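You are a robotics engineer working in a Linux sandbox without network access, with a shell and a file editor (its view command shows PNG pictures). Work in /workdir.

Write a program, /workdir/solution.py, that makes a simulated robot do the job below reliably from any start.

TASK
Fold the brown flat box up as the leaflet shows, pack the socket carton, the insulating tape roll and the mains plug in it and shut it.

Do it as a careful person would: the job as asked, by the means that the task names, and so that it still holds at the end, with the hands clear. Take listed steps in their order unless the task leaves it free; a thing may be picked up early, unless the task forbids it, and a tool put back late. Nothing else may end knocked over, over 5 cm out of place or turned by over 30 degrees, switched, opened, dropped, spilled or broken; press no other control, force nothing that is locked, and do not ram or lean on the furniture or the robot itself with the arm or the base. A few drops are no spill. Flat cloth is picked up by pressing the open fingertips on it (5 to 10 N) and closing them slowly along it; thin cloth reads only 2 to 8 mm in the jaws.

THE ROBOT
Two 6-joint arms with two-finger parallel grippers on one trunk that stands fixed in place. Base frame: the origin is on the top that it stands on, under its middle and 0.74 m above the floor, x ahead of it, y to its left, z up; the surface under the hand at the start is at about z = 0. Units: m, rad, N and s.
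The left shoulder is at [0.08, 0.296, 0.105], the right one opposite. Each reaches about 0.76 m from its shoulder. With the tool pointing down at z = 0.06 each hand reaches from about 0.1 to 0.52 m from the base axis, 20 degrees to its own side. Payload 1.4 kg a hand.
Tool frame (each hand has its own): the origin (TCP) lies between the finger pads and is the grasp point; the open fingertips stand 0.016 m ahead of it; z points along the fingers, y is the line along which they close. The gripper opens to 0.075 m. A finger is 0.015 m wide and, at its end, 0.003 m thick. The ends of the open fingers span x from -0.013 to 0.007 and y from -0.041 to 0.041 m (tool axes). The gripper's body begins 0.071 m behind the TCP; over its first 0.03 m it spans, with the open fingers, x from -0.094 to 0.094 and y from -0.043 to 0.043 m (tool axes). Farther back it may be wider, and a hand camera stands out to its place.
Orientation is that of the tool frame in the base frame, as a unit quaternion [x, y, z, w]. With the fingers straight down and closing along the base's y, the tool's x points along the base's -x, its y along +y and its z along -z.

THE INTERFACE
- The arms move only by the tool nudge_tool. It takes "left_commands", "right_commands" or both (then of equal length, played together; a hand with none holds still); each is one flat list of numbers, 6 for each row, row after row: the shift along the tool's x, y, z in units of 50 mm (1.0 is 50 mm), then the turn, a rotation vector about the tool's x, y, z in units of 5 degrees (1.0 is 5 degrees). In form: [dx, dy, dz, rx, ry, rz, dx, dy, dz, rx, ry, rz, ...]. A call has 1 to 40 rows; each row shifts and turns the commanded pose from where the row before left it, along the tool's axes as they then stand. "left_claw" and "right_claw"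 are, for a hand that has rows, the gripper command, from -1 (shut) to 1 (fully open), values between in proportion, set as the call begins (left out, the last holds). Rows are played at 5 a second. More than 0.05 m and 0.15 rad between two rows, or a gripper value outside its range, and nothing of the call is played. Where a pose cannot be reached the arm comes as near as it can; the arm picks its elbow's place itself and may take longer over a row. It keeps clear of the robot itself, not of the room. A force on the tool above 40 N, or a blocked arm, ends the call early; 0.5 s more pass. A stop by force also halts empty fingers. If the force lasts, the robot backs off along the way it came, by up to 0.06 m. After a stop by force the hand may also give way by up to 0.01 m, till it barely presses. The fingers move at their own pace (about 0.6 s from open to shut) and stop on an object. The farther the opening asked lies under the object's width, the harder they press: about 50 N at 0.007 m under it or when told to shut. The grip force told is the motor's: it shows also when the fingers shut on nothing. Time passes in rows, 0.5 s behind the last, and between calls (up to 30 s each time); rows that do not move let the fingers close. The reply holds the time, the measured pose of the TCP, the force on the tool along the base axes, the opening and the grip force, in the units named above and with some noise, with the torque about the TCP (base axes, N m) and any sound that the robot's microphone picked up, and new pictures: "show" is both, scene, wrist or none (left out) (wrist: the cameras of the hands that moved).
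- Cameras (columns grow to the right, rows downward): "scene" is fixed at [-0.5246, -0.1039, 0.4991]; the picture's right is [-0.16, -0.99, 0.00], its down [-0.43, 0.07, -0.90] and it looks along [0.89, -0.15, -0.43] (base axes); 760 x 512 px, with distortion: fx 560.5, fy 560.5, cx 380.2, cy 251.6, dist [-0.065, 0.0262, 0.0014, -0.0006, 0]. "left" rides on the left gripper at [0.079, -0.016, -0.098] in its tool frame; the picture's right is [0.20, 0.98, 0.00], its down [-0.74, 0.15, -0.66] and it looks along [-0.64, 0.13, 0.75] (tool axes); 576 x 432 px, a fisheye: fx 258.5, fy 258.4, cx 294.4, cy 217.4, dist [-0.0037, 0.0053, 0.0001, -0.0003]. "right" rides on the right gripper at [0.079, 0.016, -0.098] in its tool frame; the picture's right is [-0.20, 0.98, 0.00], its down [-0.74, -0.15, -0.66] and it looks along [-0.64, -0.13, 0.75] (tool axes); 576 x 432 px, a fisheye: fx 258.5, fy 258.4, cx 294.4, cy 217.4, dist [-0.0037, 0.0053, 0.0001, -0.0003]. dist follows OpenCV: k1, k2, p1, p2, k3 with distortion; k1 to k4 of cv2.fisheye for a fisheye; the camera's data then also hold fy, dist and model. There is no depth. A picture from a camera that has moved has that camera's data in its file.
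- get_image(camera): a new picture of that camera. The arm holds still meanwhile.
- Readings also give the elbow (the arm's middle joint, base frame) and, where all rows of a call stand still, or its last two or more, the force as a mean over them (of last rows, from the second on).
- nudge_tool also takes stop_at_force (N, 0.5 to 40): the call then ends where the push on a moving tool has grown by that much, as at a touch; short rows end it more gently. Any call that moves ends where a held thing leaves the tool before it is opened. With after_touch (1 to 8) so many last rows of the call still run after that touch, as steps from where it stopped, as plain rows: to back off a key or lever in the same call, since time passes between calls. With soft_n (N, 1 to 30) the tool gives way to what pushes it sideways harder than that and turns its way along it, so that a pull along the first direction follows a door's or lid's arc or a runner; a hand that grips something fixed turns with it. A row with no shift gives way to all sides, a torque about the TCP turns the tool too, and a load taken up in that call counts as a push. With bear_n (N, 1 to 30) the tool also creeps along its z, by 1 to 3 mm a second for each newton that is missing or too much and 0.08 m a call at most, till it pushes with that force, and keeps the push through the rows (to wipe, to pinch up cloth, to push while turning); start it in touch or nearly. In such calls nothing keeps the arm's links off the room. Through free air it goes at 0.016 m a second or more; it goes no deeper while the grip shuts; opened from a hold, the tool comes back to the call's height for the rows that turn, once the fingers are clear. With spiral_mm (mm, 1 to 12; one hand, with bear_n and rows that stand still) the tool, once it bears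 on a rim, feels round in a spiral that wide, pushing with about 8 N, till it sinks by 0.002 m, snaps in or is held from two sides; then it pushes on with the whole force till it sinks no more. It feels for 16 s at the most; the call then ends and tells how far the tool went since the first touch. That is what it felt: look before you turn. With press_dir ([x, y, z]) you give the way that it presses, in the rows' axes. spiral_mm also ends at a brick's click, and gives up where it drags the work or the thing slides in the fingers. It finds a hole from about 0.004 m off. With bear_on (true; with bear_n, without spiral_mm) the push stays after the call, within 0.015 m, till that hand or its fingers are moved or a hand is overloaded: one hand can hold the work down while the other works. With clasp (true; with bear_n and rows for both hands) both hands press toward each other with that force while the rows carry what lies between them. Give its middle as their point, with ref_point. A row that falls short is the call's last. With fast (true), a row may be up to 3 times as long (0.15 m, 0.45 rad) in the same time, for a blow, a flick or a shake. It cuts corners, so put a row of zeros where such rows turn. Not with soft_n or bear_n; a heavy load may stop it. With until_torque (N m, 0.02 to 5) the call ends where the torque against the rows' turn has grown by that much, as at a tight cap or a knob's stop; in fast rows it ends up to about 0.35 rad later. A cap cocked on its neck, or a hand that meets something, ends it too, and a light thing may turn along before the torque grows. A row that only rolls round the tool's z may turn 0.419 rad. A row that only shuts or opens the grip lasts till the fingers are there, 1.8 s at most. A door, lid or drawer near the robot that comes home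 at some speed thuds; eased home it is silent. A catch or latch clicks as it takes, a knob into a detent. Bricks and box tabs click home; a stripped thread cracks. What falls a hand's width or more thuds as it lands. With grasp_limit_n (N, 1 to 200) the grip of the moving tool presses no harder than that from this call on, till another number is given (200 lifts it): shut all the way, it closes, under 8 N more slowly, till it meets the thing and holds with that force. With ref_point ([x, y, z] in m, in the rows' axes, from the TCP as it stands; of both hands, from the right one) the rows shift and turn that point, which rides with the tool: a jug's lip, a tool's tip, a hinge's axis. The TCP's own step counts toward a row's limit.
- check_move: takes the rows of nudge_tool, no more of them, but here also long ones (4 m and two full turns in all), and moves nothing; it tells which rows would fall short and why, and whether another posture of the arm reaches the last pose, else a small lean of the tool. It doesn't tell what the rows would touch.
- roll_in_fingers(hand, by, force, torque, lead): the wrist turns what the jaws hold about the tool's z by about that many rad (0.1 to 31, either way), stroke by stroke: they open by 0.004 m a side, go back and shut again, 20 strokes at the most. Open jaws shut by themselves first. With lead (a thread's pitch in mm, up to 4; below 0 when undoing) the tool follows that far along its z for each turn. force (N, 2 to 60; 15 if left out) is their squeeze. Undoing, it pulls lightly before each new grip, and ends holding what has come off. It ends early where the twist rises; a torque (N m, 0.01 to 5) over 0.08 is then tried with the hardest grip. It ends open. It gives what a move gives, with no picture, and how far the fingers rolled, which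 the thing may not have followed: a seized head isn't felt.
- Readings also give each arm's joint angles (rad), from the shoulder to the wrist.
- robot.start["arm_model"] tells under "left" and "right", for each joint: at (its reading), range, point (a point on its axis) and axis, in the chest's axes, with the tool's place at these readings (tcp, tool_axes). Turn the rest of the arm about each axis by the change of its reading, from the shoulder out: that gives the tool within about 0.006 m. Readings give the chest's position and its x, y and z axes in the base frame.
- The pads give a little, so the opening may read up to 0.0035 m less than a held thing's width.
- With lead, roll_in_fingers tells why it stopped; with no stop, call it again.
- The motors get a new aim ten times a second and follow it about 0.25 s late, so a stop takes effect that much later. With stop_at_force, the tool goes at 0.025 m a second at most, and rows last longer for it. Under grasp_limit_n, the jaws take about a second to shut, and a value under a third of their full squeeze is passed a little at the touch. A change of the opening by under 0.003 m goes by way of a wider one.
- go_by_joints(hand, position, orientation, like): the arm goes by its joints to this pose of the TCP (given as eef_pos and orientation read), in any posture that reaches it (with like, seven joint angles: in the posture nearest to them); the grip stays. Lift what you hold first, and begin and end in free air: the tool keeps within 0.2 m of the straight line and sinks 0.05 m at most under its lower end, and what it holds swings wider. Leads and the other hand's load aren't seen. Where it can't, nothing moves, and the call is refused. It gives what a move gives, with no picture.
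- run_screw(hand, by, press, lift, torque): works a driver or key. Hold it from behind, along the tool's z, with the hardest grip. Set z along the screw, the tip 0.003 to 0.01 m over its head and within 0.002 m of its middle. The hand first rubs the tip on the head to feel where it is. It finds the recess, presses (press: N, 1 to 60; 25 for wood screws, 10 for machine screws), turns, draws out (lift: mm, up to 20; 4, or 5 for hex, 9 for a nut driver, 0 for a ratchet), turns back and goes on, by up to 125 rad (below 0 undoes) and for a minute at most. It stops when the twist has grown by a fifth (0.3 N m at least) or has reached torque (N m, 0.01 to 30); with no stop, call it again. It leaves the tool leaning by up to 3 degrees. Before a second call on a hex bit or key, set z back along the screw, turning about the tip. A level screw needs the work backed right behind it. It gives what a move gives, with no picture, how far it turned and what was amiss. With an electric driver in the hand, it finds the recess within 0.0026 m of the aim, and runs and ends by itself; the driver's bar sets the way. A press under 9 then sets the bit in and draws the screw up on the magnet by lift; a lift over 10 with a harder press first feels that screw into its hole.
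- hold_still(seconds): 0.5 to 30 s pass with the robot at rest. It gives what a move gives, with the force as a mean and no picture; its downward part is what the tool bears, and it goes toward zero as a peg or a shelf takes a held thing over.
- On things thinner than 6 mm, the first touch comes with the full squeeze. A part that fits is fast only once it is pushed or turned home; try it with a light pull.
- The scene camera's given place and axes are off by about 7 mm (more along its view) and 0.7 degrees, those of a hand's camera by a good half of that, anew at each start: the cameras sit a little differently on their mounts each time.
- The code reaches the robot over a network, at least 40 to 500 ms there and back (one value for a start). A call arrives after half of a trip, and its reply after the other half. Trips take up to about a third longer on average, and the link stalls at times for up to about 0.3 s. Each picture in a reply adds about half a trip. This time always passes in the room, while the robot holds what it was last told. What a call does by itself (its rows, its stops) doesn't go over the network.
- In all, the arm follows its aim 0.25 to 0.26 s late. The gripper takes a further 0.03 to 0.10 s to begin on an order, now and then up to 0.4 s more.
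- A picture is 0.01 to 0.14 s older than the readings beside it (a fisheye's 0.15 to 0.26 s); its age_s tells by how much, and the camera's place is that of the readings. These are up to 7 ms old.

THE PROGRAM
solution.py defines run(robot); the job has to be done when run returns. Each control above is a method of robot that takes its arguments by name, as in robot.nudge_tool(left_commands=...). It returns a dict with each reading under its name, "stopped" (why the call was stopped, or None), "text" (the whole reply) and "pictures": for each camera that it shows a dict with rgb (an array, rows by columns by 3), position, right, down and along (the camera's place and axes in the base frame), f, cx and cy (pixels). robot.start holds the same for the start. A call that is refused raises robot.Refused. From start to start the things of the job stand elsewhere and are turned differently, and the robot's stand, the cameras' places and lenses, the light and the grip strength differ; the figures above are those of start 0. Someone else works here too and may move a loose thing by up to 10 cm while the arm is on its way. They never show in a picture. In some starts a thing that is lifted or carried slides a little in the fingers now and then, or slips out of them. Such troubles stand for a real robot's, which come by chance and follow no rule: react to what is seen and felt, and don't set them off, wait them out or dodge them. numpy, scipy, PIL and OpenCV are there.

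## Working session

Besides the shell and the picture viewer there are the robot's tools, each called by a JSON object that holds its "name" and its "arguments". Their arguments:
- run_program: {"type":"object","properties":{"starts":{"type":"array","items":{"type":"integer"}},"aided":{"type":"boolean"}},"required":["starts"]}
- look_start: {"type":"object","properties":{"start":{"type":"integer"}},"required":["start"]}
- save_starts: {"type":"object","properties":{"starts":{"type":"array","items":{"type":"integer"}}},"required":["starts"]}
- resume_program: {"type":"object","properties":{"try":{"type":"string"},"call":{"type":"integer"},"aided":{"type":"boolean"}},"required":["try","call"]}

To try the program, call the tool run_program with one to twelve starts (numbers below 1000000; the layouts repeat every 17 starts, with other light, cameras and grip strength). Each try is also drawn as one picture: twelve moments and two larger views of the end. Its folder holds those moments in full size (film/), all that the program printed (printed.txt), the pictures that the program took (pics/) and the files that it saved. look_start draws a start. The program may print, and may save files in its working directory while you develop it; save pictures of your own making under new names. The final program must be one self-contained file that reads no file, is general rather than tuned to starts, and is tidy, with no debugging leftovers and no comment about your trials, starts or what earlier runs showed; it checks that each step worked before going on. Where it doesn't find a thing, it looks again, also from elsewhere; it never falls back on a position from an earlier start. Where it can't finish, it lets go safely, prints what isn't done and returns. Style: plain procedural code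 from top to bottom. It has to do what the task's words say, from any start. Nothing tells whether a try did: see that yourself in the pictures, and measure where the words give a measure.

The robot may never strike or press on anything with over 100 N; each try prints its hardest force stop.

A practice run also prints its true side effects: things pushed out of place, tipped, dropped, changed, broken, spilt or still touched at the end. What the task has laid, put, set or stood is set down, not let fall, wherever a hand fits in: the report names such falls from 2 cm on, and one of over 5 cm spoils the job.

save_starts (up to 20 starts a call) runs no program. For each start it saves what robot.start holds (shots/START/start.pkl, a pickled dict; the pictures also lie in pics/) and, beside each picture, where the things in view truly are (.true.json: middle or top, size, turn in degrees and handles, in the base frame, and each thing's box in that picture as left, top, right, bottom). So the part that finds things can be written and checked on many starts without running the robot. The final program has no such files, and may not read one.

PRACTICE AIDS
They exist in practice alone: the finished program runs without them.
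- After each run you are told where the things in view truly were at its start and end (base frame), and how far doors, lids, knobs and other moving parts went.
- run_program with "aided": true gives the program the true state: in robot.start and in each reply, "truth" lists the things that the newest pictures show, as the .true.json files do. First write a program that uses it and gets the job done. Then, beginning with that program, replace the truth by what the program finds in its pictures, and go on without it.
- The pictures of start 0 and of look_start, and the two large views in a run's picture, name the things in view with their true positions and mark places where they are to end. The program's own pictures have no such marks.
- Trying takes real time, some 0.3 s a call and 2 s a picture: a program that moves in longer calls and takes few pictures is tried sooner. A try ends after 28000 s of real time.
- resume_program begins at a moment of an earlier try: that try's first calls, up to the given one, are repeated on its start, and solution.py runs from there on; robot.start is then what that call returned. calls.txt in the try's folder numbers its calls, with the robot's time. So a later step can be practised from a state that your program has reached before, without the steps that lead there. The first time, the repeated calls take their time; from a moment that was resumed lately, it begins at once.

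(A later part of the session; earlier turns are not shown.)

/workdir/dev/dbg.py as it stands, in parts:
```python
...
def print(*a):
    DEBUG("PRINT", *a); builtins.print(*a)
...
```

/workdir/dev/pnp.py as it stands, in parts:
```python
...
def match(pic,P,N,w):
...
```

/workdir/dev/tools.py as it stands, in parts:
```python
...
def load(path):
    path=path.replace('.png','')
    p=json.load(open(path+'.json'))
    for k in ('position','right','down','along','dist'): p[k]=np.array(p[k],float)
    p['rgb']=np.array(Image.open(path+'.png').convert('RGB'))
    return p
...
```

```bash
cd /workdir && ./sm 103; ./nm 103; ./sec 103_start111 'crease_front' 200; for s in 104 109 110; do ./sec 103_start$s 'crease_front' 200 | head -8; done; grep gauge runs/103*/log.txt
```

```text
103_start104:  | The box is folded, packed and shut.  end 472 t 1033.8
103_start109:  | The box is folded, packed and shut.  end 506 t 1049.3
103_start110:  | The box is folded, packed and shut.  end 470 t 1083.8
103_start111: crease_front(1,) 226 crease_front(2,) 241 crease_front(3,) 256 crease_front(4,) 271  | Not done: creasing the front wall; locking the front wall; raising the back wall; fo  end 296 t 645.8
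103_start104 drags 1 carries 5 unseen 0 tucks 1 milk 1 press 0 puts r[-55 0 7.5] l[-2 -2 8.9] l[54 -1 8.0] 
103_start109 drags 2 carries 6 unseen 1 tucks 1 milk 1 press 0 puts r[-55 -0 9.8] l[-2 -1 8.9] l[55 -1 7.5] 
103_start110 drags 2 carries 5 unseen 0 tucks 1 milk 1 press 0 puts r[-55 -0 7.4] l[-2 0 8.9] l[55 0 8.3] 
103_start111 drags 2 carries 1 unseen 0 tucks 0 milk 0 press 0 puts 
MARK crease_front(0,) 211 t 474.7
215 push l[-23 -79 -3.5] F[-3 6 23] o0.2 r[-11 -128 33.1] F[-2 2 1] o34.1 | Rs=84  
216 under r[-6 -125 26.1] F[3 -4 -1] o34.1 |   
220 creased l[-23 -79 -3.2] F[-3 6 23] o0.2 r[-17 -155 45.3] F[-0 1 -2] o24.2 |   
226 fit [282.2 -40.2   0.1] err [-1.1 -1.9  0.4] fw=0(0) wt=4(0) iw=-4(-0)
MARK crease_front(1,) 226 t 504.3
230 push l[-25 -77 -5.4] F[-4 7 27] o0.2 r[-9 -125 36.8] F[-0 -1 2] o34.0 |   
231 under r[-8 -124 26.3] F[-1 0 1] o34.0 |   
235 creased l[-25 -77 -5.3] F[-4 7 26] o0.2 r[-18 -155 44.9] F[-0 2 -2] o23.7 |   
241 fit [282.2 -40.9   0.1] err [-1.1 -2.5  0.4] fw=0(0) wt=2(0) iw=-2(-0)
MARK crease_front(2,) 241 t 534.6
245 push l[-26 -76 -5.5] F[-2 8 27] o0.2 r[-9 -124 38.6] F[-2 -0 2] o34.0 |  off [ 1.  3. -0.] 
246 under r[-7 -124 27.1] F[2 -3 -1] o34.0 |  off [ 1.  3. -0.] 
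250 creased l[-26 -76 -5.5] F[-3 7 26] o0.2 r[-16 -155 46.7] F[-3 4 -3] o24.2 |   
256 fit [282.  -40.9   0.1] err [-1.4 -2.5  0.4] fw=0(0) wt=2(1) iw=-2(-0)
MARK crease_front(3,) 256 t 565.6
260 push l[-25 -77 -6.8] F[-4 6 26] o0.2 r[-8 -121 41.3] F[0 -0 0] o33.9 |  off [ 1.  3. -0.] 
261 under r[-7 -125 25.6] F[-4 -1 1] o33.9 |  off [ 1.  3. -0.] 
265 creased l[-25 -77 -6.6] F[-4 7 26] o0.2 r[-17 -155 46.3] F[1 3 -1] o24.1 |   
271 fit [282.  -41.1   0. ] err [-1.4 -1.7  0.3] fw=2(0) wt=-5(1) iw=3(-0)
MARK crease_front(4,) 271 t 596.5
275 push l[-25 -75 -7.0] F[-4 7 28] o0.2 r[-8 -120 43.1] F[1 -2 -0] o33.9 |   
276 under r[-6 -124 25.3] F[0 -0 0] o33.9 |   
280 creased l[-25 -75 -7.0] F[-4 8 27] o0.2 r[-15 -154 44.9] F[0 2 -2] o24.0 |   
286 fit [282.5 -41.4   0.1] err [-0.9 -2.  -0.6] fw=2(0) wt=-3(1) iw=1(-0)
PRINT Not done: creasing the front wall; locking the front wall; raising the back wall; folding the right wing; folding the left wing; folding the flap; packing the three things; shutting the box
MARK end 296 t 645.8
MARK crease_front(0,) 222 t 473.9
226 push l[-25 -75 -6.5] F[-4 7 25] o0.3 r[-11 -146 19.1] F[-2 -11 3] o34.3 | Rs=83  
227 lift r[-9 -127 57.7] F[2 -9 0] o34.1 | wt=35 iw=20 off [0. 3. 1.] 
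230 push l[-25 -75 -6.2] F[-3 8 25] o0.3 r[-10 -131 28.7] F[2 -2 -0] o33.8 | wt=16 iw=7 off [0. 3. 1.] 
231 under r[-9 -127 24.2] F[4 -6 -3] o34.0 | wt=14 off [0. 3. 1.] 
233 pinch r[-6 -126 17.2] F[1 -1 -0] o2.1 | wt=26 iw=16 off [0. 3. 1.] 
234 72 l[-25 -75 -6.2] F[-4 6 24] o0.3 r[-6 -121 20.5] F[-4 -2 14] o2.2 | wt=22 iw=48 off [0. 3. 1.] 
   ~ 237 brown flat box [0.288, -0.037, 0.002] -> [0.296, -0.12, 0.002] 
MARK crease_front(0,) 253 t 504.6
257 push l[-20 -78 -6.4] F[-5 7 24] o0.0 r[-7 -146 18.9] F[0 -13 4] o34.2 | Rs=83  
258 lift r[-5 -128 56.2] F[3 -9 -1] o34.0 | wt=34 iw=18 off [1. 3. 1.] 
261 push l[-21 -77 -6.2] F[-4 7 23] o0.0 r[-8 -129 28.1] F[4 -7 -3] o34.1 | wt=17 iw=6 off [1. 3. 1.] 
262 under r[-7 -125 23.2] F[-3 1 -0] o34.0 | wt=14 off [1. 3. 1.] 
264 pinch r[-4 -125 17.5] F[0 -2 -0] o2.2 | wt=26 iw=15 off [1. 3. 1.] 
265 72 l[-21 -77 -6.0] F[-4 5 23] o0.0 r[-3 -120 20.9] F[-7 -1 13] o1.9 | wt=22 iw=48 off [1. 3. 1.] 
   ~ 268 brown flat box [0.273, -0.032, 0.002] -> [0.283, -0.117, 0.002] 
MARK crease_front(0,) 223 t 496.7
227 push l[-24 -77 -5.7] F[-4 6 24] o0.1 r[-13 -146 19.3] F[-1 -11 3] o34.3 | Rs=84  
228 lift r[-12 -124 62.1] F[5 -7 -2] o34.1 | wt=19 iw=4 off [1. 3. 0.] 
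231 push l[-24 -77 -5.7] F[-5 5 24] o0.1 r[-13 -132 31.0] F[-3 2 0] o34.0 | iw=7 off [1. 3. 0.] 
232 under r[-11 -126 26.1] F[3 -3 -2] o34.0 | wt=16  
234 pinch r[-8 -128 18.6] F[1 -2 -0] o2.4 | wt=28 iw=14  
235 72 l[-24 -78 -4.9] F[-3 5 24] o0.1 r[-7 -122 22.7] F[-2 -1 14] o2.1 | wt=26 iw=45  
   ~ 238 brown flat box [0.285, -0.036, 0.002] -> [0.29, -0.117, 0.002] 
runs/103_start104/log.txt:gauge [-4.8  2.3  0.5]
runs/103_start104/log.txt:gauge [-5.5  1.7  0.7]
runs/103_start109/log.txt:gauge [ 9.6 -1.9  0.1]
runs/103_start109/log.txt:gauge [10.4 -1.8 -0.2]
runs/103_start110/log.txt:gauge [ 0.9 -2.1 -0. ]
runs/103_start110/log.txt:gauge [ 0.8 -0.5 -0.3]
runs/103_start111/log.txt:gauge [ 1.7 -0.4  1.1]
runs/103_start111/log.txt:gauge [ 2.8 -0.7  0.7]
```

```bash
cd /workdir && ./sec 103_start111 'prepare' 200; grep carton runs/103_start111/log.txt; for d in runs/09[0-6]* runs/103*; do python3 - "$d" <<'E'
import sys,pickle,glob,re
d=sys.argv[1]
try: log=open(d+'/log.txt').read()
except: sys.exit()
m=re.search(r'MARK crease_front\(0,\) (\d+)',log); m2=re.search(r'MARK pack\(0,\) (\d+)',log)
if m:
    out=d+' '
    for mm in (m,m2):
        if not mm: continue
        st,tr,n=pickle.load(open(d+'/m%s.pkl'%mm.group(1),'rb'))
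        out+=' | '+' '.join('%s(%.0f %.0f %.0f)'%(k[0],1000*tr[k]['centre'][0],1000*tr[k]['centre'][1],tr[k].get('yaw',0)) for k in ('socket carton','insulating tape roll','mains plug') if k in tr)
    print(out)
E
done
```

```text
MARK prepare(0,) 0 t 0.0
blank [190. 105. 111.] 0.9 [188. 106. 110.]
blank [190. 105. 111.] 0.9 [188. 106. 110.]
survey 17 views lllllllrrrrrrrslr
calib [1.2 0.7 1.9 0.9 1.3 2.2 2.9 3.7 1.4 2.1 2.  1.6 2.  1.1 1.  2.1 1.6] [[189.7 105.6 111.1]]
calib [1.2 0.7 1.9 0.9 1.3 2.2 2.9 3.7 1.4 2.1 2.  1.6 2.  1.1 1.  2.1 1.6] [[189.7 105.6 111.1]]
gauge [ 1.7 -0.4  1.1]
  item 44 socket carton [ 341. -195.  -34.] 1.28 err [-2.2 -5.4 -0.1]
  item 45 tape roll [212. 387.  24.] 0.62 err [ 1.4  2.9 31.9]
  item 46 mains plug [298. 344. 152.] 1.00 err [ 5.7 -0.6 -0.1]
  item 50 socket carton [ 340.  -191.5  -34. ] 0.41 err [-3.2 -1.9 -0.1]
carry socket carton right [ 340.  -191.5    4. ] [ 0.  0. -1.] 34 off [0.9 2.6 3.6]
   ~ 53 socket carton [0.337, -0.189, 0.013] -> [0.338, -0.187, 0.047] 
  held 33.300000000000004 sag 1.8304280304434357
   ~ 54 socket carton [0.338, -0.187, 0.047] -> [0.319, -0.333, 0.05] 1
   ~ 55 socket carton [0.319, -0.333, 0.05] -> [0.318, -0.334, 0.013] 1
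55 put r[-460 34 7.7] F[1 -0 4] o33.3 |   
  item 59 socket carton [ 323. -333.   40.] 0.48 err [-4.9 -1.1 -0.1]
   ~ 65 brown flat box [0.188, 0.106, 0.002] -> [0.253, 0.003, 0.002] 
drag [  70.4 -123.4  -24.6] 6
blank [255.   0.  96.] 0.92 [257.7   2.9  97.1]
drag [ -8.6   0.  -10.3] 5.806088068410051
blank [255.   5.  93.] 0.92 [257.6   6.9  94.1]
blank [255.   5.  93.] 0.92 [257.6   6.9  94.1]
blank [255.   5.  93.] 0.92 [257.6   6.9  94.1]
survey 20 views lllllllrrrrrrrslrllllllllrrrrrrrrrslr
calib [1.3 1.2 1.9 1.3 1.2 2.1 3.6 3.9 1.7 2.4 1.5 1.5 1.9 1.8 0.8 2.3 1.8 1.  1.8 1.6 2.8 1.5 1.8 2.  2.5 1.8 2.4 1.3 1.7 2.  2.2 2.5 2.5 2.3 0.6 2.5 1. ] [[189.7 105.6 111.1]
 [256.8   5.3  93.7]]
calib [1.3 1.2 1.9 1.3 1.2 2.1 3.6 3.9 1.7 2.4 1.5 1.5 1.9 1.8 0.8 2.3 1.8 1.  1.8 1.6 2.8 1.5 1.8 2.  2.5 1.8 2.4 1.3 1.7 2.  2.2 2.5 2.5 2.3 0.6 2.5 1. ] [[189.7 105.6 111.1]
 [256.8   5.3  93.7]]
gauge [ 2.8 -0.7  0.7]
  item 44 socket carton [ 341. -195.  -34.] 1.28 err [-2.2 -5.4 -0.1]
  item 50 socket carton [ 340.  -191.5  -34. ] 0.41 err [-3.2 -1.9 -0.1]
carry socket carton right [ 340.  -191.5    4. ] [ 0.  0. -1.] 34 off [0.9 2.6 3.6]
   ~ 53 socket carton [0.337, -0.189, 0.013] -> [0.338, -0.187, 0.047] 
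   ~ 54 socket carton [0.338, -0.187, 0.047] -> [0.319, -0.333, 0.05] 1
   ~ 55 socket carton [0.319, -0.333, 0.05] -> [0.318, -0.334, 0.013] 1
  item 59 socket carton [ 323. -333.   40.] 0.48 err [-4.9 -1.1 -0.1]
runs/090_start0  | s(239 345 141) i(526 -588 90) m(586 -346 153) | s(239 345 141) i(526 -588 90) m(586 -346 153)
runs/090_start12  | s(279 -362 116) i(330 329 -55) m(244 336 139) | s(279 -362 116) i(330 329 -55) m(244 336 139)
runs/090_start15  | s(132 -431 152) i(316 338 -133) m(236 333 -42) | s(132 -431 152) i(316 338 -133) m(236 333 -42)
runs/090_start21  | s(233 -340 -141) i(242 335 126) m(322 339 139) | s(233 -340 -141) i(242 335 126) m(322 339 139)
runs/090_start23  | s(262 -412 -134) i(336 328 -130) m(247 337 138) | s(262 -412 -134) i(336 328 -130) m(247 337 138)
runs/091_start34  | s(240 339 141) i(526 -588 90) m(586 -346 153) | s(240 339 141) i(526 -588 90) m(586 -346 153)
runs/091_start35  | s(248 -394 76) i(232 337 -12) m(323 332 -41) | s(248 -394 76) i(232 337 -12) m(323 332 -41)
runs/091_start36  | s(197 -431 -90) i(333 333 -100) m(246 340 139) | s(197 -431 -90) i(333 333 -100) m(246 340 139)
runs/091_start37  | s(238 -336 -140) i(105 489 98) m(-12 482 174) | s(238 -336 -140) i(105 489 98) m(-12 482 174)
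runs/091_start39  | s(392 -334 -153) i(330 331 120) m(248 327 -41) | s(391 -320 -152) i(330 331 120) m(248 327 -41)
runs/091_start41  | s(229 -337 -140) i(313 335 -53) m(219 343 141) | s(229 -337 -140) i(313 335 -53) m(219 343 141)
runs/091_start42  | s(142 -530 -156) i(241 334 78) m(331 330 -42) | s(142 -530 -156) i(241 334 78) m(331 330 -42)
runs/091_start43  | s(232 -336 40) i(214 384 -9) m(295 343 151) | s(232 -336 40) i(214 384 -9) m(295 343 151)
runs/091_start44  | s(315 -390 136) i(228 336 164) m(314 332 -40) | s(315 -390 136) i(228 336 164) m(314 332 -40)
runs/091_start45  | s(239 -337 -140) i(148 473 -174) m(256 397 -21) | s(239 -337 -140) i(148 473 -174) m(256 397 -21)
runs/093_start0  | s(235 340 -39) i(526 -588 90) m(586 -346 153) | s(235 340 -39) i(526 -588 90) m(586 -346 153)
runs/093_start34  | s(241 341 141) i(526 -588 90) m(586 -346 153) | s(241 341 141) i(526 -588 90) m(586 -346 153)
runs/093_start42  | s(142 -530 -156) i(241 335 82) m(331 329 -41) | s(142 -530 -156) i(241 335 82) m(331 329 -41)
runs/096_start0  | s(238 344 141) i(526 -588 90) m(586 -346 153) | s(238 344 141) i(526 -588 90) m(586 -346 153)
runs/096_start33  | s(237 -340 -140) i(204 557 116) m(46 576 100) | s(237 -340 -140) i(204 557 116) m(46 576 100)
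runs/096_start47  | s(152 -427 -103) i(246 334 2) m(324 337 139) | s(152 -427 -103) i(246 334 2) m(324 337 139)
runs/096_start48  | s(253 -334 -139) i(237 339 -63) m(326 337 -39) | s(253 -334 -139) i(237 339 -63) m(326 337 -39)
runs/096_start50  | s(240 -338 -140) i(204 557 116) m(46 576 100) | s(240 -338 -140) i(204 557 116) m(46 576 100)
runs/096_start51  | s(242 340 141) i(526 -588 90) m(586 -346 153) | s(242 340 141) i(526 -588 90) m(586 -346 153)
runs/096_start5491  | s(238 341 -39) i(526 -588 90) m(586 -346 153) | s(238 341 -39) i(526 -588 90) m(586 -346 153)
runs/096_start5695  | s(240 340 141) i(526 -588 90) m(586 -346 153) | s(240 340 141) i(526 -588 90) m(586 -346 153)
runs/103_start104  | s(197 -431 -90) i(334 334 -102) m(244 339 140) | s(197 -431 -90) i(334 334 -102) m(244 339 140)
runs/103_start109  | s(231 -335 -140) i(311 336 -50) m(223 340 139) | s(231 -335 -140) i(311 336 -50) m(223 340 139)
runs/103_start110  | s(142 -530 -156) i(241 336 73) m(329 332 -41) | s(142 -530 -156) i(241 336 73) m(329 332 -41)
runs/103_start111  | s(318 -334 39) i(214 384 -9) m(295 343 151)
```

```bash
cd /workdir && awk '{printf "%s:%s:%s ", $1,$2,substr($4,1,1)} NR%14==0{print ""}' runs/102_start104/calls.txt | tail -18; echo; ls runs/102_start104/pics | grep png | tail -30 | tr '\n' ' '; ./sec 103_start104 'crease_front|lock' 200; awk '{printf "%s:%s:%s ", $1,$2,substr($4,1,1)} NR%14==0{print ""}' runs/103_start104/calls.txt | sed -n 16,22p
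```

```text
225:477.0:n 226:479.3:n 227:481.0:n 228:482.8:n 229:483.7:n 230:485.9:n 231:486.8:n 232:488.7:n 233:490.3:n 234:493.2:n 235:494.9:n 236:497.7:n 237:501.2:n 238:502.3:n 
239:506.4:n 240:508.2:n 241:509.9:n 242:511.6:n 243:513.2:n 244:518.9:h 245:520.9:n 246:523.2:n 247:527.5:n 248:529.1:n 249:530.4:n 250:532.0:n 251:533.3:n 252:536.8:n 
253:540.5:n 254:541.7:n 255:541.9:g 256:542.2:g 257:542.4:g 258:548.5:n 259:551.8:n 260:555.2:n 261:557.3:n 262:559.8:n 263:560.9:n 264:561.9:n 265:563.0:n 266:565.0:n 
267:567.0:n 268:568.5:n 269:570.0:n 270:571.1:n 271:572.7:n 272:574.8:n 273:576.7:n 274:580.2:n 275:581.0:g 276:582.3:h 277:583.1:g 278:584.4:h 279:585.9:n 280:586.0:g 
281:586.3:g 282:586.5:g 283:592.9:n 284:596.2:n 285:599.4:n 286:600.6:n 287:601.7:n 288:602.8:n 289:604.8:n 290:606.3:n 291:608.5:n 292:609.4:n 293:611.5:n 294:613.1:n 
295:615.0:n 296:616.9:n 297:620.4:n 298:621.2:g 299:622.5:h 300:623.4:g 301:624.6:h 302:626.1:n 303:626.2:g 304:626.5:g 305:626.7:g 306:633.4:n 307:636.6:n 308:639.7:n 
309:641.0:n 310:642.0:n 311:643.1:n 312:645.1:n 313:647.1:n 314:648.3:n 315:650.4:n 316:652.8:n 317:654.2:n 318:655.7:n 319:657.9:n 320:659.0:n 321:660.6:n 322:662.3:n 
323:663.8:n 324:665.4:n 325:666.7:n 326:668.1:n 327:669.6:n 328:670.9:n 329:672.3:n 330:674.0:n 331:675.4:n 332:677.1:n 333:678.4:n 334:679.8:n 335:682.2:n 336:683.8:n 
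337:685.3:n 338:687.0:n 339:688.4:n 340:690.1:n 341:691.3:n 342:692.8:n 343:695.2:n 344:697.3:n 345:698.5:n 346:699.4:n 347:700.4:n 348:701.5:n 349:702.9:n 350:704.8:n 
351:706.1:n 352:707.5:n 353:709.0:n 354:710.9:n 355:714.4:n 356:715.2:g 357:716.5:h 358:717.3:g 359:718.6:h 360:720.0:n 361:720.2:g 362:720.5:g 363:720.7:g 364:726.8:n 
365:730.3:n 366:733.3:n 367:734.6:n 368:735.7:n 369:736.7:n 370:738.8:n 371:740.3:n 372:741.5:n 373:743.4:n 374:744.7:n 375:746.7:n 376:748.1:n 377:750.1:n 378:751.2:n 
379:752.8:n 380:754.5:n 381:755.9:n 382:757.6:n 383:758.8:n 384:760.3:n 385:762.5:n 386:763.5:n 387:765.2:n 388:766.8:n 389:768.3:n 390:770.0:n 391:771.2:n 392:772.7:n 
393:775.0:n 394:776.3:n 395:778.0:n 396:779.2:n 397:780.7:n 398:782.3:n 399:783.6:n 400:785.0:n 401:786.7:n 402:788.1:n 403:790.0:n 404:791.5:n 405:793.0:n 406:794.6:n 
407:798.1:n 408:799.0:g 409:800.2:h 410:801.1:g 411:802.3:h 412:804.1:n 413:804.2:g 414:804.5:g 415:804.7:g 416:815.5:n 417:818.8:n 418:821.9:n 419:823.1:n 420:824.2:n 
421:825.3:n 422:827.3:n 423:829.7:n 424:831.6:n 425:832.8:n 426:833.8:n 427:835.5:n 428:837.9:n 429:839.4:n 430:841.1:n 431:842.7:n 432:844.2:n 433:845.7:n 434:846.9:n 
435:848.4:n 436:850.7:n 437:851.8:n 438:858.0:n 439:859.7:n 440:861.2:n 441:862.6:n 442:863.9:n 443:865.4:n 444:866.8:n 445:867.9:n 446:869.5:n 447:871.2:n 448:872.6:n 
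449:874.1:n 450:875.4:n 451:876.8:n 452:879.2:n 453:880.6:n 454:882.5:n 455:883.9:n 456:885.4:n 457:887.3:n 458:890.8:n 459:891.6:g 460:892.9:h 461:893.7:g 462:895.0:h 
463:896.4:n 464:896.6:g 465:896.9:g 466:897.1:g 467:906.4:n 468:908.0:n 469:909.1:n 470:909.9:n 471:911.6:n 472:912.7:n 473:915.7:n 474:917.0:n 475:918.7:n 476:920.0:n 

184_scene.png 185_left.png 186_right.png 208_scene.png 209_left.png 210_right.png 244_scene.png 245_left.png 246_right.png 256_scene.png 257_left.png 258_right.png 293_scene.png 294_left.png 295_right.png 319_scene.png 320_left.png 321_right.png 343_scene.png 344_left.png 345_right.png 403_scene.png 404_left.png 405_right.png 457_scene.png 458_left.png 459_right.png 510_scene.png 511_left.png 512_right.png MARK crease_front(0,) 222 t 473.9
226 push l[-25 -75 -6.5] F[-4 7 25] o0.3 r[-11 -146 19.1] F[-2 -11 3] o34.3 | Rs=83  
227 lift r[-9 -127 57.7] F[2 -9 0] o34.1 | wt=35 iw=20 off [0. 3. 1.] 
230 push l[-25 -75 -6.2] F[-3 8 25] o0.3 r[-10 -131 28.7] F[2 -2 -0] o33.8 | wt=16 iw=7 off [0. 3. 1.] 
231 under r[-9 -127 24.2] F[4 -6 -3] o34.0 | wt=14 off [0. 3. 1.] 
233 pinch r[-6 -126 17.2] F[1 -1 -0] o2.1 | wt=26 iw=16 off [0. 3. 1.] 
234 72 l[-25 -75 -6.2] F[-4 6 24] o0.3 r[-6 -121 20.5] F[-4 -2 14] o2.2 | wt=22 iw=48 off [0. 3. 1.] 
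   ~ 237 brown flat box [0.288, -0.037, 0.002] -> [0.296, -0.12, 0.002] 
238 slid r[-6 -126 21.8] F[-1 2 1] o2.1 | fw=2 wt=19 iw=28 off [ 3.  3. -0.] 
240 (34, 32) r[-5 -117 23.8] F[-1 -13 4] o2.1 | fw=-0 wt=28 iw=38 off [ 3.  3. -0.] 
241 (52, 38) r[-4 -107 27.2] F[0 -10 4] o2.1 | wt=42 iw=47 off [ 3.  3. -0.] 
242 (75, 38) r[-5 -96 26.9] F[-1 -10 3] o2.1 | wt=68 iw=44 off [ 3.  3. -0.] 
243 (97, 38) r[-6 -86 21.6] F[-0 -10 4] o2.1 | wt=98 iw=37 off [ 3.  3. -0.] 
245 back r[-4 -112 27.7] F[-5 1 -1] o2.1 | wt=59 iw=24 off [ 3.  3. -0.] 
248 41 l[-25 37 -6.4] F[-2 8 24] o0.3 r[-5 -89 55.3] F[-6 -7 -6] o2.1 | fw=37 wt=55 iw=19 off [3. 2. 1.] 
251 creased l[-26 36 -6.4] F[-1 9 24] o0.3 r[-14 -95 81.2] F[1 -2 -2] o24.0 | fw=15 wt=57 iw=23 off [ 4.  1. -0.] 
257 fit [ 292.  -124.3   16. ] err [-1.9 -1.4  0.3] fw=18(15) wt=53(57) iw=26(23)
MARK lock_front(0,) 257 t 549.2
260 90 30 85 r[3 -41 55.8] F[-2 -5 -3] o68.4 | Lf=92 Rf=89 fw=84 wt=55  
262 90 34 91 r[4 -38 61.1] F[2 -6 -2] o68.8 | Ls=82 Lf=100 Rf=99 fw=92 wt=52  
265 close r[3 -48 51.9] F[-1 -3 2] o37.8 | Lf=98  
266 8 r[-2 -43 24.2] F[-0 -4 4] o38.1 | Ls=88 Rs=88 Lf=93 Rf=93 wt=80 iw=42  
267 0 r[-3 -48 13.8] F[-1 -1 3] o30.3 | Ls=90 Rs=90 Lf=90 Rf=90 fw=88 wt=97 iw=50  
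268 down r[-4 -48 4.3] F[-4 -4 4] o30.4 | iw=54  
269 roll g8 <88.5 87.8 74.6 tab -40.7 3.7> r[-4 -53 4.0] F[3 -1 2] o22.6 | wt=88 iw=75  
   ! 270 [('stopped', 'stopped in row 3 (right hand): the held thing left the tool; the commanded pose is now the measured one'), ('stopped in row 3 (right hand)', 'the held thing left the tool; the c
270 roll g0 <89.1 72.1 101.1 tab -49.4 3.4> r[-5 -58 4.9] F[-7 -2 -1] o17.7 | Ls=88 Rs=88 wt=72 iw=101  
271 roll g16 <90.0 69.4 110.6 tab -54.9 3.2> r[-3 -57 4.9] F[1 1 -0] o8.9 | fw=90 wt=69 iw=111 off [ 3.  3. -0.] 
274 soft g46 <89.9 72.2 108.1 tab -55.1 2.9> r[-1 -59 20.1] F[1 0 -3] o8.4 | wt=72 iw=108 off [ 5.  0. -0.] tilt 2
   ! 277 [('heard', 'click, click')]
277 milk g18 <90.1 80.3 100.2 tab -55.0 1.9> r[-5 -60 10.0] F[3 -0 20] o9.0 | wt=80 iw=100 off [ 3. -1. -0.] 
291 fit [ 294.5 -125.4   16. ] err [ 0.6 -0.6  0.3] 
211:457.7:n 212:458.9:n 213:460.6:n 214:463.9:n 215:467.2:n 216:468.8:n 217:470.3:n 218:472.6:n 219:473.9:n 220:474.0:g 221:474.3:g 222:474.6:g 223:479.7:n 224:482.8:n 
225:484.2:n 226:486.5:n 227:488.2:n 228:490.0:n 229:490.9:n 230:493.3:n 231:494.1:n 232:496.0:n 233:497.7:n 234:500.5:n 235:502.2:n 236:505.1:n 237:508.4:n 238:509.5:n 
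239:513.6:n 240:515.5:n 241:517.2:n 242:518.9:n 243:520.5:n 244:526.2:h 245:528.3:n 246:530.6:n 247:534.9:n 248:536.5:n 249:537.8:n 250:539.5:n 251:540.7:n 252:544.2:n 
253:547.9:n 254:549.2:n 255:549.4:g 256:549.6:g 257:549.9:g 258:556.5:n 259:559.8:n 260:563.3:n 261:565.4:n 262:567.9:n 263:569.0:n 264:570.0:n 265:571.1:n 266:573.2:n 
267:575.1:n 268:576.6:n 269:578.3:n 270:579.5:n 271:580.9:n 272:582.4:n 273:583.5:n 274:585.1:n 275:586.8:n 276:588.2:n 277:589.9:n 278:591.6:n 279:593.0:n 280:594.5:n 
281:596.4:n 282:598.2:n 283:601.8:n 284:602.6:g 285:603.9:h 286:604.8:g 287:606.0:h 288:607.3:n 289:607.4:g 290:607.7:g 291:608.0:g 292:610.5:n 293:612.0:n 294:613.6:n 
295:615.7:n 296:616.6:n 297:619.7:n 298:621.0:n 299:623.2:n 300:624.5:n 301:628.8:n 302:632.9:n 303:636.2:n 304:636.3:g 305:636.6:g 306:636.9:g 307:640.8:n 308:641.7:n 
```

View /workdir/runs/102_start104/film.png

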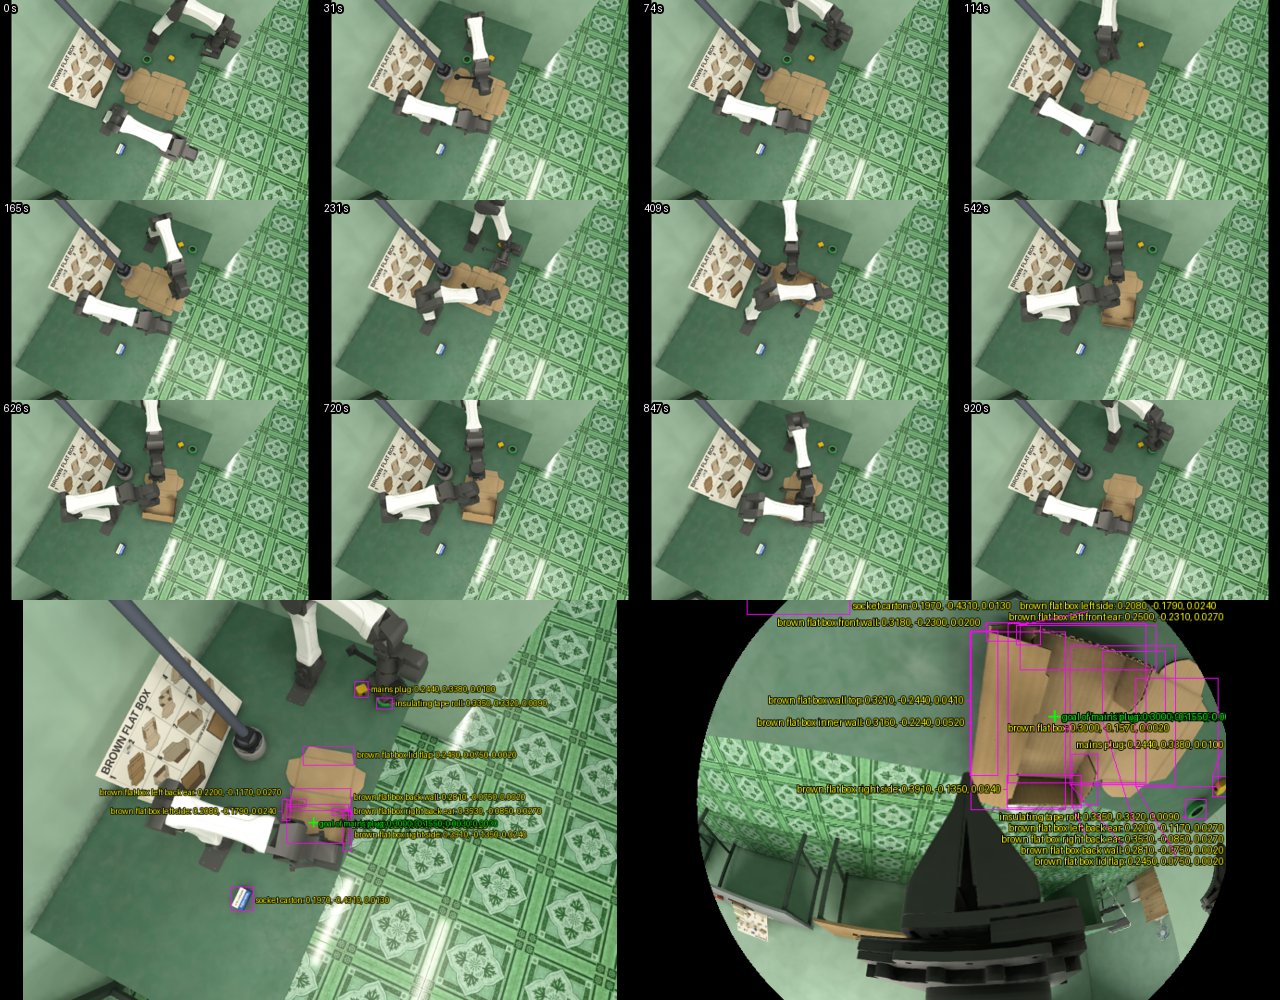

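```bash
cd /workdir && cat dev/peek.py; cat > dev/peek2.py <<'E'
import numpy as np
def run(robot):
    r = robot.hold_still(seconds=0.5)
    t = {}
    for c in ("scene", "left", "right"):
        for x in robot.get_image(camera=c).get("truth", []): t[x["name"]] = x
    print({k[15:]: round(v["now"]) for k, v in t.items() if "now" in v and ("wall" in k or "front" in k)}, t["brown flat box"]["centre"], t["brown flat box"].get("yaw"))
    print({k: r[k] for k in r if k.startswith(("left_", "right_")) and k.split("_", 1)[1] in ("eef_pos", "ft_force", "opening", "grasp_force")})
E
cp dev/peek2.py solution.py
```

```text
def run(robot):
    for c in ("scene", "left", "right"):
        r = robot.get_image(camera=c)
    r = robot.hold_still(seconds=0.5)
    with open("log.txt", "w") as f:
        for k, v in r.items():
            if k.endswith(("pos", "force", "opening")): print(k, v, file=f)
```

{"name": "resume_program", "arguments": {"try": "102_start104", "call": 243, "aided": true}}

```text
start 104: the program ran to its end; ended at 515 s after 4 calls; force stops 0; side effects: spares box inner is still touched; spares box lid is still touched; picture: runs/104_start104/film.png
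truly, at the start (base frame, m): brown flat box middle [0.275, -0.038, 0.002], turned 93.0 degrees; socket carton middle [0.197, -0.431, 0.013], turned -90.0 degrees; brown flat box inside top [0.273, -0.038, 0.003], turned 93.0 degrees; insulating tape roll middle [0.09, 0.14, 0.009], turned -172.0 degrees; mains plug middle [0.232, 0.222, 0.01], turned 81.0 degrees; brown flat box left front ear middle [0.367, -0.147, 0.002], turned to -0.0 degrees (shut 90.0, open 0.0); brown flat box left side middle [0.28, -0.152, 0.002], turned to 0.0 degrees (shut 90.0, open 0.0); brown flat box right front ear middle [0.356, 0.081, 0.002], turned to -0.0 degrees (shut 90.0, open 0.0); brown flat box left back ear middle [0.197, -0.155, 0.002], turned to 0.0 degrees (shut 90.0, open 0.0); brown flat box right side middle [0.269, 0.076, 0.002], turned to 0.0 degrees (shut 90.0, open 0.0); brown flat box wall top middle [0.385, -0.032, 0.002], turned to -0.0 degrees (shut 90.0, open 0.0); brown flat box inner wall middle [0.41, -0.031, 0.002], turned to -0.0 degrees (shut 90.0, open 0.0); brown flat box front wall middle [0.359, -0.033, 0.002], turned to -0.0 degrees (shut 90.0, open 0.0); brown flat box right back ear middle [0.186, 0.072, 0.002], turned to 0.0 degrees (shut 90.0, open 0.0); brown flat box left lid wing middle [0.114, -0.149, 0.002], turned to 0.0 degrees (shut 90.0, open 0.0); brown flat box back wall middle [0.191, -0.042, 0.002], turned to -0.0 degrees (shut 90.0, open 0.0)
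truly, at the end (base frame, m): brown flat box middle [0.296, -0.122, 0.002], turned 16.0 degrees; socket carton middle [0.197, -0.431, 0.013], turned -90.0 degrees; brown flat box inside top [0.296, -0.121, 0.003], turned 16.0 degrees; insulating tape roll middle [0.335, 0.332, 0.009], turned -168.0 degrees; mains plug middle [0.244, 0.338, 0.01], turned 140.0 degrees; brown flat box inner wall middle [0.323, -0.215, 0.024], turned to 104.9 degrees (shut 90.0, open 0.0); brown flat box lid middle [0.251, 0.035, 0.001], turned to 0.1 degrees (shut 90.0, open 0.0); brown flat box front wall middle [0.32, -0.203, 0.003], turned to 3.8 degrees (shut 90.0, open 0.0); brown flat box wall top middle [0.327, -0.228, 0.006], turned to 26.9 degrees (shut 90.0, open 0.0); brown flat box left front ear middle [0.248, -0.199, 0.029], turned to 84.6 degrees (shut 90.0, open 0.0); brown flat box lid flap middle [0.231, 0.106, 0.002], turned to 0.1 degrees (shut 90.0, open 0.0); brown flat box right front ear middle [0.377, -0.163, 0.027], turned to 83.8 degrees (shut 90.0, open 0.0); brown flat box left lid wing middle [0.151, 0.009, 0.002], turned to 0.3 degrees (shut 90.0, open 0.0); brown flat box back wall middle [0.273, -0.041, 0.002], turned to -0.1 degrees (shut 90.0, open 0.0); brown flat box left side middle [0.205, -0.149, 0.024], turned to 79.9 degrees (shut 90.0, open 0.0); brown flat box left back ear middle [0.213, -0.087, 0.028], turned to 92.6 degrees (shut 90.0, open 0.0)
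truly, parts that move: brown flat box left front ear turns from 90 (shut) to 0 (open) degrees: -0 at the start, -8.7 to 143.5 on the way, 84.6 at the end; brown flat box left side turns from 90 (shut) to 0 (open) degrees: 0 at the start, 0 to 138.6 on the way, 79.9 at the end; brown flat box right front ear turns from 90 (shut) to 0 (open) degrees: -0 at the start, -11.7 to 142.3 on the way, 83.8 at the end; brown flat box left back ear turns from 90 (shut) to 0 (open) degrees: 0 at the start, -8.7 to 156.2 on the way, 92.6 at the end; brown flat box right side turns from 90 (shut) to 0 (open) degrees: 0 at the start, 0 to 140 on the way, 83.8 at the end; brown flat box wall top turns from 90 (shut) to 0 (open) degrees: -0 at the start, -0 to 26.9 on the way, 26.9 at the end; brown flat box inner wall turns from 90 (shut) to 0 (open) degrees: -0 at the start, -0.4 to 104.9 on the way, 104.9 at the end; brown flat box front wall turns from 90 (shut) to 0 (open) degrees: -0 at the start, -0.1 to 3.8 on the way, 3.8 at the end
{'inner wall': 105, 'front wall': 4, 'wall top': 27, 'left front ear': 85, 'right front ear': 84, 'back wall': 0} [0.296, -0.122, 0.002] 16.0
{'left_eef_pos': [0.2165, 0.0271, 0.0199], 'left_ft_force': [-3.2, 7.4, 21.3], 'left_opening': 0.0, 'left_grasp_force': 39.6, 'right_eef_pos': [0.3088, -0.2015, 0.0344], 'right_ft_force': [4.9, -9.5, 2.5], 'right_opening': 0.0021, 'right_grasp_force': 52.6}
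```

```bash
cd /workdir && cat > dev/hook.py <<'E'
import glob,re,sys
for d in sorted(sum((glob.glob('runs/'+g+'*') for g in sys.argv[1:]),[])):
    try: L=open(d+'/log.txt').read().splitlines()
    except: continue
    a={'fw':0,'wt':0,'iw':0}; out=''
    for l in L:
        if '|' in l:
            for k,v in re.findall(r'\b(fw|wt|iw)=(-?\d+)',l.split('|')[1]): a[k]=int(v)
        m=re.match(r'\d+ (72|slid r|\((34|52|75|97), 3\d\)|hook\S*|back|creased)',l)
        if m and 'creased' not in out:
            f=re.search(r' r\[\S+ (\S+) (\S+)\] F\[\S+ (\S+) (\S+)\]',l)
            out+=' %s %d/%d/%d'%({'creased':'creased'}.get(m.group(1),'|'),a['fw'],a['wt'],a['iw'])+(' z%.0f F%s,%s'%(float(f.group(2)),f.group(3),f.group(4)) if m.group(1)[:3] in('(34','(52','sli') else '')
    if out: print(d[5:].ljust(13),out)
E
python3 dev/hook.py 08 09 103
```

```text
082_start10    | 0/30/41 | 3/24/23 z24 F2,-0 | 0/36/30 z25 F-11,3 | 2/52/36 z29 F-11,3 | 2/79/32 | 2/105/28 | 0/64/18 creased 17/61/16
082_start11    | 0/26/44 | 2/22/25 z23 F1,-0 | 0/31/34 z26 F-12,4 | 0/48/40 z29 F-10,3 | 0/74/37 | 0/102/32 | 0/62/20 creased 15/60/19
082_start13    | 0/28/42 | 2/23/24 z22 F2,-1 | 0/33/32 z26 F-13,4 | 0/51/38 z28 F-10,2 | 0/77/35 | 0/104/31 | 0/63/19 creased 14/60/18
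082_start8     | 0/30/41 | 0/24/24 z24 F1,-0 | 0/34/31 z27 F-12,5 | 0/51/37 z31 F-8,2 | 0/77/35 | 0/102/32 | 0/62/19 creased 15/59/18
082_start9     | 0/29/42 | 2/23/24 z23 F2,-0 | 0/33/32 z25 F-11,5 | 0/50/39 z29 F-11,4 | 0/76/36 | 0/102/33 | 0/61/21 creased 15/58/19
083_start0     | 0/28/42 | 2/23/24 z22 F3,-0 | 2/33/31 z26 F-11,3 | 0/50/38 z28 F-11,3 | 0/77/35 | 0/102/32 | 0/62/20 creased 13/59/18
083_start1     | 0/25/44 | 0/21/26 z21 F3,-0 | 0/30/35 z24 F-11,6 | 0/46/43 z27 F-11,3 | 0/71/41 | 0/98/36 | 0/59/22 creased 14/57/21
083_start14    | 0/24/47 | 0/20/27 z22 F2,0 | 0/29/36 z25 F-11,4 | 0/44/45 z27 F-10,4 | 0/69/43 | 0/98/36 | 0/58/24 creased 16/57/22
083_start15    | 0/30/41 | 3/23/23 z23 F3,0 | 0/35/31 z24 F-12,3 | 4/51/36 z30 F-11,4 | 4/80/30 | 4/104/28 | 0/65/18 creased 16/60/16
083_start16    | 0/28/42 | 2/23/24 z22 F1,-0 | 0/33/32 z25 F-12,4 | 0/51/38 z29 F-10,2 | 0/78/34 | 0/103/31 | 0/62/20 creased 15/60/18
083_start2     | 0/28/42 | 2/23/24 z23 F2,2 | 0/34/31 z26 F-12,4 | 0/51/38 z29 F-10,4 | 0/78/34 | 0/103/31 | 0/62/20 creased 14/59/18
083_start3     | 0/26/45 | 2/21/26 z21 F1,1 | 0/31/34 z24 F-12,4 | 0/48/42 z27 F-10,3 | 0/75/37 | 0/101/34 | 0/61/21 creased 15/59/20
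090_start0     | 0/26/45 | 2/21/26 z22 F4,-0 | 0/31/34 z25 F-11,4 | 2/46/42 z29 F-10,3 | 0/72/42 | 0/99/36 | 0/60/22 creased 14/57/20
090_start12    | 0/29/42 | 0/24/24 z22 F2,0 | 0/34/32 z26 F-11,6 | 0/51/38 z29 F-11,2 | 0/76/37 | 0/101/33 | 0/61/20 creased 14/60/19
090_start15    | 0/34/38 | 2/25/22 z24 F3,-1 | 0/37/29 z27 F-11,5 | 2/55/33 z31 F-11,4 | 2/82/30 | 2/106/27 | 0/65/17 creased 16/62/15
090_start21    | 0/34/36 | 3/26/20 z22 F2,0 | 0/39/26 z24 F-11,4 | 2/58/30 z29 F-10,3 | 2/83/27 | 2/108/25 | 0/66/16 creased 17/63/14
090_start23    | 0/26/44 | 2/21/26 z22 F4,-0 | 0/31/35 z25 F-10,5 | 0/47/42 z28 F-9,2 | 0/72/42 | 0/100/35 | 0/59/23 creased 14/59/21
091_start34    | 0/24/46 | 2/20/28 z22 F2,0 | 0/29/38 z24 F-11,4 | 3/43/44 z28 F-10,4 | 3/70/41 | 0/100/35 | 0/60/22 creased 16/59/21
091_start35    | 0/28/43 | 2/22/25 z22 F4,-0 | 0/32/33 z25 F-12,1 | 0/49/40 z28 F-10,3 | 0/75/37 | 0/100/34 | 0/61/21 creased 14/58/19
091_start36    | 0/29/42 | 2/23/24 z22 F1,1 | 0/33/32 z24 F-10,5 | 0/51/38 z28 F-10,4 | 0/78/34 | 0/104/30 | 0/63/19 creased 15/61/18
091_start37    | 0/26/45 | 0/21/26 z21 F4,-0 | 0/31/35 z24 F-13,6 | 0/48/42 z27 F-10,4 | 0/76/38 | 0/103/33 | 0/62/21 creased 14/60/20
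091_start39    | 0/23/47 | 0/20/28 z22 F2,-0 | 0/28/37 z25 F-13,7 | 0/44/46 z28 F-10,3 | 0/68/46 | 0/97/38 | 0/57/25 creased 14/57/23
091_start41    | 0/27/43 | 0/22/26 z21 F2,1 | 0/32/34 z24 F-12,5 | 0/49/40 z27 F-10,2 | 0/76/37 | 0/102/33 | 0/61/21 creased 15/60/19
091_start42    | 0/32/40 | 2/24/23 z23 F3,-0 | 0/36/30 z25 F-13,4 | 2/53/35 z29 F-11,3 | 2/80/31 | 2/106/28 | 0/64/18 creased 16/62/16
091_start43    | 0/23/47 | 2/20/28 z22 F2,1 | 0/28/38 z25 F-11,5 | 0/43/47 z28 F-11,5 | 0/68/45 | 0/96/39 | 0/57/25 creased 14/57/23
091_start44    | 0/30/42 | 2/23/24 z23 F2,1 | 0/34/32 z24 F-12,4 | 0/52/38 z27 F-11,3 | 0/78/33 | 0/104/30 | 0/64/19 creased 16/61/17
091_start45    | 0/25/45 | 0/22/26 z23 F2,1 | 0/31/34 z26 F-12,5 | 0/48/42 z29 F-10,5 | 0/71/42 | 0/100/35 | 0/60/22 creased 15/57/20
093_start0     | 0/30/42 | 3/23/24 z23 F1,-0 | 0/34/31 z24 F-12,3 | 3/50/37 z29 F-10,2 | 3/77/34 | 1/104/30 | 1/63/19 creased 16/60/17
093_start34    | 0/26/45 | 2/22/26 z22 F1,0 | 0/32/34 z24 F-12,2 | 0/48/42 z26 F-10,3 | 0/73/38 | 0/102/33 | 0/61/22 creased 15/60/20
093_start42    | 0/31/39 | 2/25/22 z23 F2,0 | 0/36/29 z25 F-12,4 | 2/54/34 z30 F-11,4 | 2/80/31 | 2/106/28 | 0/65/17 creased 15/62/16
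096_start0     | 0/28/42 | 0/23/24 z23 F7,0 | 0/33/32 z26 F-11,6 | 0/49/40 z29 F-10,5 | 0/72/40 | 0/98/36 | 0/60/22 creased 14/57/20
096_start33    creased 0/2/-2
096_start47    | 0/30/42 | 2/23/24 z23 F2,-0 | 0/34/32 z26 F-12,5 | 0/51/38 z30 F-10,1 | 0/78/35 | 0/104/31 | 0/63/19 creased 15/60/18
096_start48    | 0/29/42 | 2/24/24 z22 F3,2 | 0/34/31 z25 F-12,3 | 2/50/36 z29 F-10,4 | 2/78/32 | 1/105/29 | 1/64/19 creased 16/61/17
096_start50    creased 0/0/0
096_start51    | 0/34/38 | 3/26/21 z24 F2,0 | 0/38/27 z25 F-11,4 | 3/55/32 z30 F-11,5 | 3/81/29 | 0/107/27 | 0/65/17 creased 17/62/15
096_start5491  | 0/24/46 | 2/20/27 z21 F2,1 | 0/29/36 z23 F-11,4 | 2/44/44 z27 F-10,4 | 2/71/41 | 0/99/35 | 0/60/23 creased 16/58/21
096_start5695  | 0/32/41 | 2/24/23 z23 F2,-0 | 0/35/31 z24 F-12,6 | 3/52/35 z29 F-10,4 | 3/77/32 | 3/105/28 | 0/64/18 creased 17/61/16
098_start50    | 0/23/46 | 0/20/28 z23 F1,-0 | 0/28/36 z26 F-11,6 | 0/42/47 z29 F-10,6 | 0/63/48 | 0/88/46 | 0/54/27 creased 12/51/25
099_start33    creased 0/2/-2
103_start104   | 0/22/48 | 2/19/28 z22 F2,1 | 0/28/38 z24 F-13,4 | 0/42/47 z27 F-10,4 | 0/68/44 | 0/98/37 | 0/59/24 creased 15/57/23
103_start109   | 0/22/48 | 2/18/28 z23 F2,0 | 0/27/38 z24 F-13,5 | 0/42/48 z27 F-11,3 | 0/69/45 | 0/98/37 | 0/58/25 creased 15/57/23
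103_start110   | 0/26/45 | 2/20/26 z25 F3,-1 | 0/31/35 z26 F-14,3 | 2/46/42 z30 F-11,2 | 2/72/38 | 2/99/34 | 0/61/22 creased 16/58/20
103_start111   creased 0/0/0
```

{"name": "resume_program", "arguments": {"try": "102_start104", "call": 239, "aided": true}}

```text
start 104: the program ran to its end; ended at 508 s after 4 calls; force stops 0; side effects: spares box inner is still touched; spares box lid is still touched; picture: runs/105_start104/film.png
truly, at the start (base frame, m): brown flat box middle [0.275, -0.038, 0.002], turned 93.0 degrees; socket carton middle [0.197, -0.431, 0.013], turned -90.0 degrees; brown flat box inside top [0.273, -0.038, 0.003], turned 93.0 degrees; insulating tape roll middle [0.09, 0.14, 0.009], turned -172.0 degrees; mains plug middle [0.232, 0.222, 0.01], turned 81.0 degrees; brown flat box left front ear middle [0.367, -0.147, 0.002], turned to -0.0 degrees (shut 90.0, open 0.0); brown flat box left side middle [0.28, -0.152, 0.002], turned to 0.0 degrees (shut 90.0, open 0.0); brown flat box right front ear middle [0.356, 0.081, 0.002], turned to -0.0 degrees (shut 90.0, open 0.0); brown flat box left back ear middle [0.197, -0.155, 0.002], turned to 0.0 degrees (shut 90.0, open 0.0); brown flat box right side middle [0.269, 0.076, 0.002], turned to 0.0 degrees (shut 90.0, open 0.0); brown flat box wall top middle [0.385, -0.032, 0.002], turned to -0.0 degrees (shut 90.0, open 0.0); brown flat box inner wall middle [0.41, -0.031, 0.002], turned to -0.0 degrees (shut 90.0, open 0.0); brown flat box front wall middle [0.359, -0.033, 0.002], turned to -0.0 degrees (shut 90.0, open 0.0); brown flat box right back ear middle [0.186, 0.072, 0.002], turned to 0.0 degrees (shut 90.0, open 0.0); brown flat box left lid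 wing middle [0.114, -0.149, 0.002], turned to 0.0 degrees (shut 90.0, open 0.0); brown flat box back wall middle [0.191, -0.042, 0.002], turned to -0.0 degrees (shut 90.0, open 0.0)
truly, at the end (base frame, m): brown flat box middle [0.295, -0.122, 0.002], turned 16.0 degrees; socket carton middle [0.197, -0.431, 0.013], turned -90.0 degrees; brown flat box inside top [0.295, -0.121, 0.003], turned 16.0 degrees; insulating tape roll middle [0.335, 0.332, 0.009], turned -168.0 degrees; mains plug middle [0.244, 0.338, 0.01], turned 140.0 degrees; brown flat box inner wall middle [0.33, -0.245, 0.022], turned to 33.4 degrees (shut 90.0, open 0.0); brown flat box lid middle [0.251, 0.035, 0.001], turned to 0.1 degrees (shut 90.0, open 0.0); brown flat box wall top middle [0.325, -0.228, 0.004], turned to 13.4 degrees (shut 90.0, open 0.0); brown flat box front wall middle [0.318, -0.204, 0.002], turned to 2.2 degrees (shut 90.0, open 0.0); brown flat box lid flap middle [0.231, 0.106, 0.002], turned to 0.1 degrees (shut 90.0, open 0.0); brown flat box left lid wing middle [0.151, 0.009, 0.002], turned to 0.3 degrees (shut 90.0, open 0.0); brown flat box back wall middle [0.272, -0.041, 0.002], turned to -0.1 degrees (shut 90.0, open 0.0); brown flat box left front ear middle [0.247, -0.199, 0.029], turned to 84.6 degrees (shut 90.0, open 0.0); brown flat box right front ear middle [0.375, -0.164, 0.027], turned to 83.8 degrees (shut 90.0, open 0.0); brown flat box left back ear middle [0.212, -0.087, 0.028], turned to 92.7 degrees (shut 90.0, open 0.0); brown flat box right lid wing middle [0.35, 0.065, 0.002], turned to 0.2 degrees (shut 90.0, open 0.0)
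truly, parts that move: brown flat box left front ear turns from 90 (shut) to 0 (open) degrees: -0 at the start, -8.7 to 143.5 on the way, 84.6 at the end; brown flat box left side turns from 90 (shut) to 0 (open) degrees: 0 at the start, 0 to 138.6 on the way, 79.9 at the end; brown flat box right front ear turns from 90 (shut) to 0 (open) degrees: -0 at the start, -11.7 to 142.3 on the way, 83.8 at the end; brown flat box left back ear turns from 90 (shut) to 0 (open) degrees: 0 at the start, -8.7 to 156.2 on the way, 92.7 at the end; brown flat box right side turns from 90 (shut) to 0 (open) degrees: 0 at the start, 0 to 140 on the way, 83.8 at the end; brown flat box wall top turns from 90 (shut) to 0 (open) degrees: -0 at the start, -0 to 23.7 on the way, 13.4 at the end; brown flat box inner wall turns from 90 (shut) to 0 (open) degrees: -0 at the start, -0.4 to 55.7 on the way, 33.4 at the end; brown flat box front wall turns from 90 (shut) to 0 (open) degrees: -0 at the start, -0.1 to 2.2 on the way, 2.2 at the end
{'inner wall': 33, 'wall top': 13, 'front wall': 2, 'back wall': 0, 'left front ear': 85, 'right front ear': 84} [0.295, -0.122, 0.002] 16.0
{'left_eef_pos': [0.2156, 0.0281, 0.0193], 'left_ft_force': [-4.9, 6.9, 25.6], 'left_opening': 0.0, 'left_grasp_force': 39.8, 'right_eef_pos': [0.323, -0.259, 0.0348], 'right_ft_force': [-1.1, 1.2, 0.7], 'right_opening': 0.002, 'right_grasp_force': 53.1}
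```

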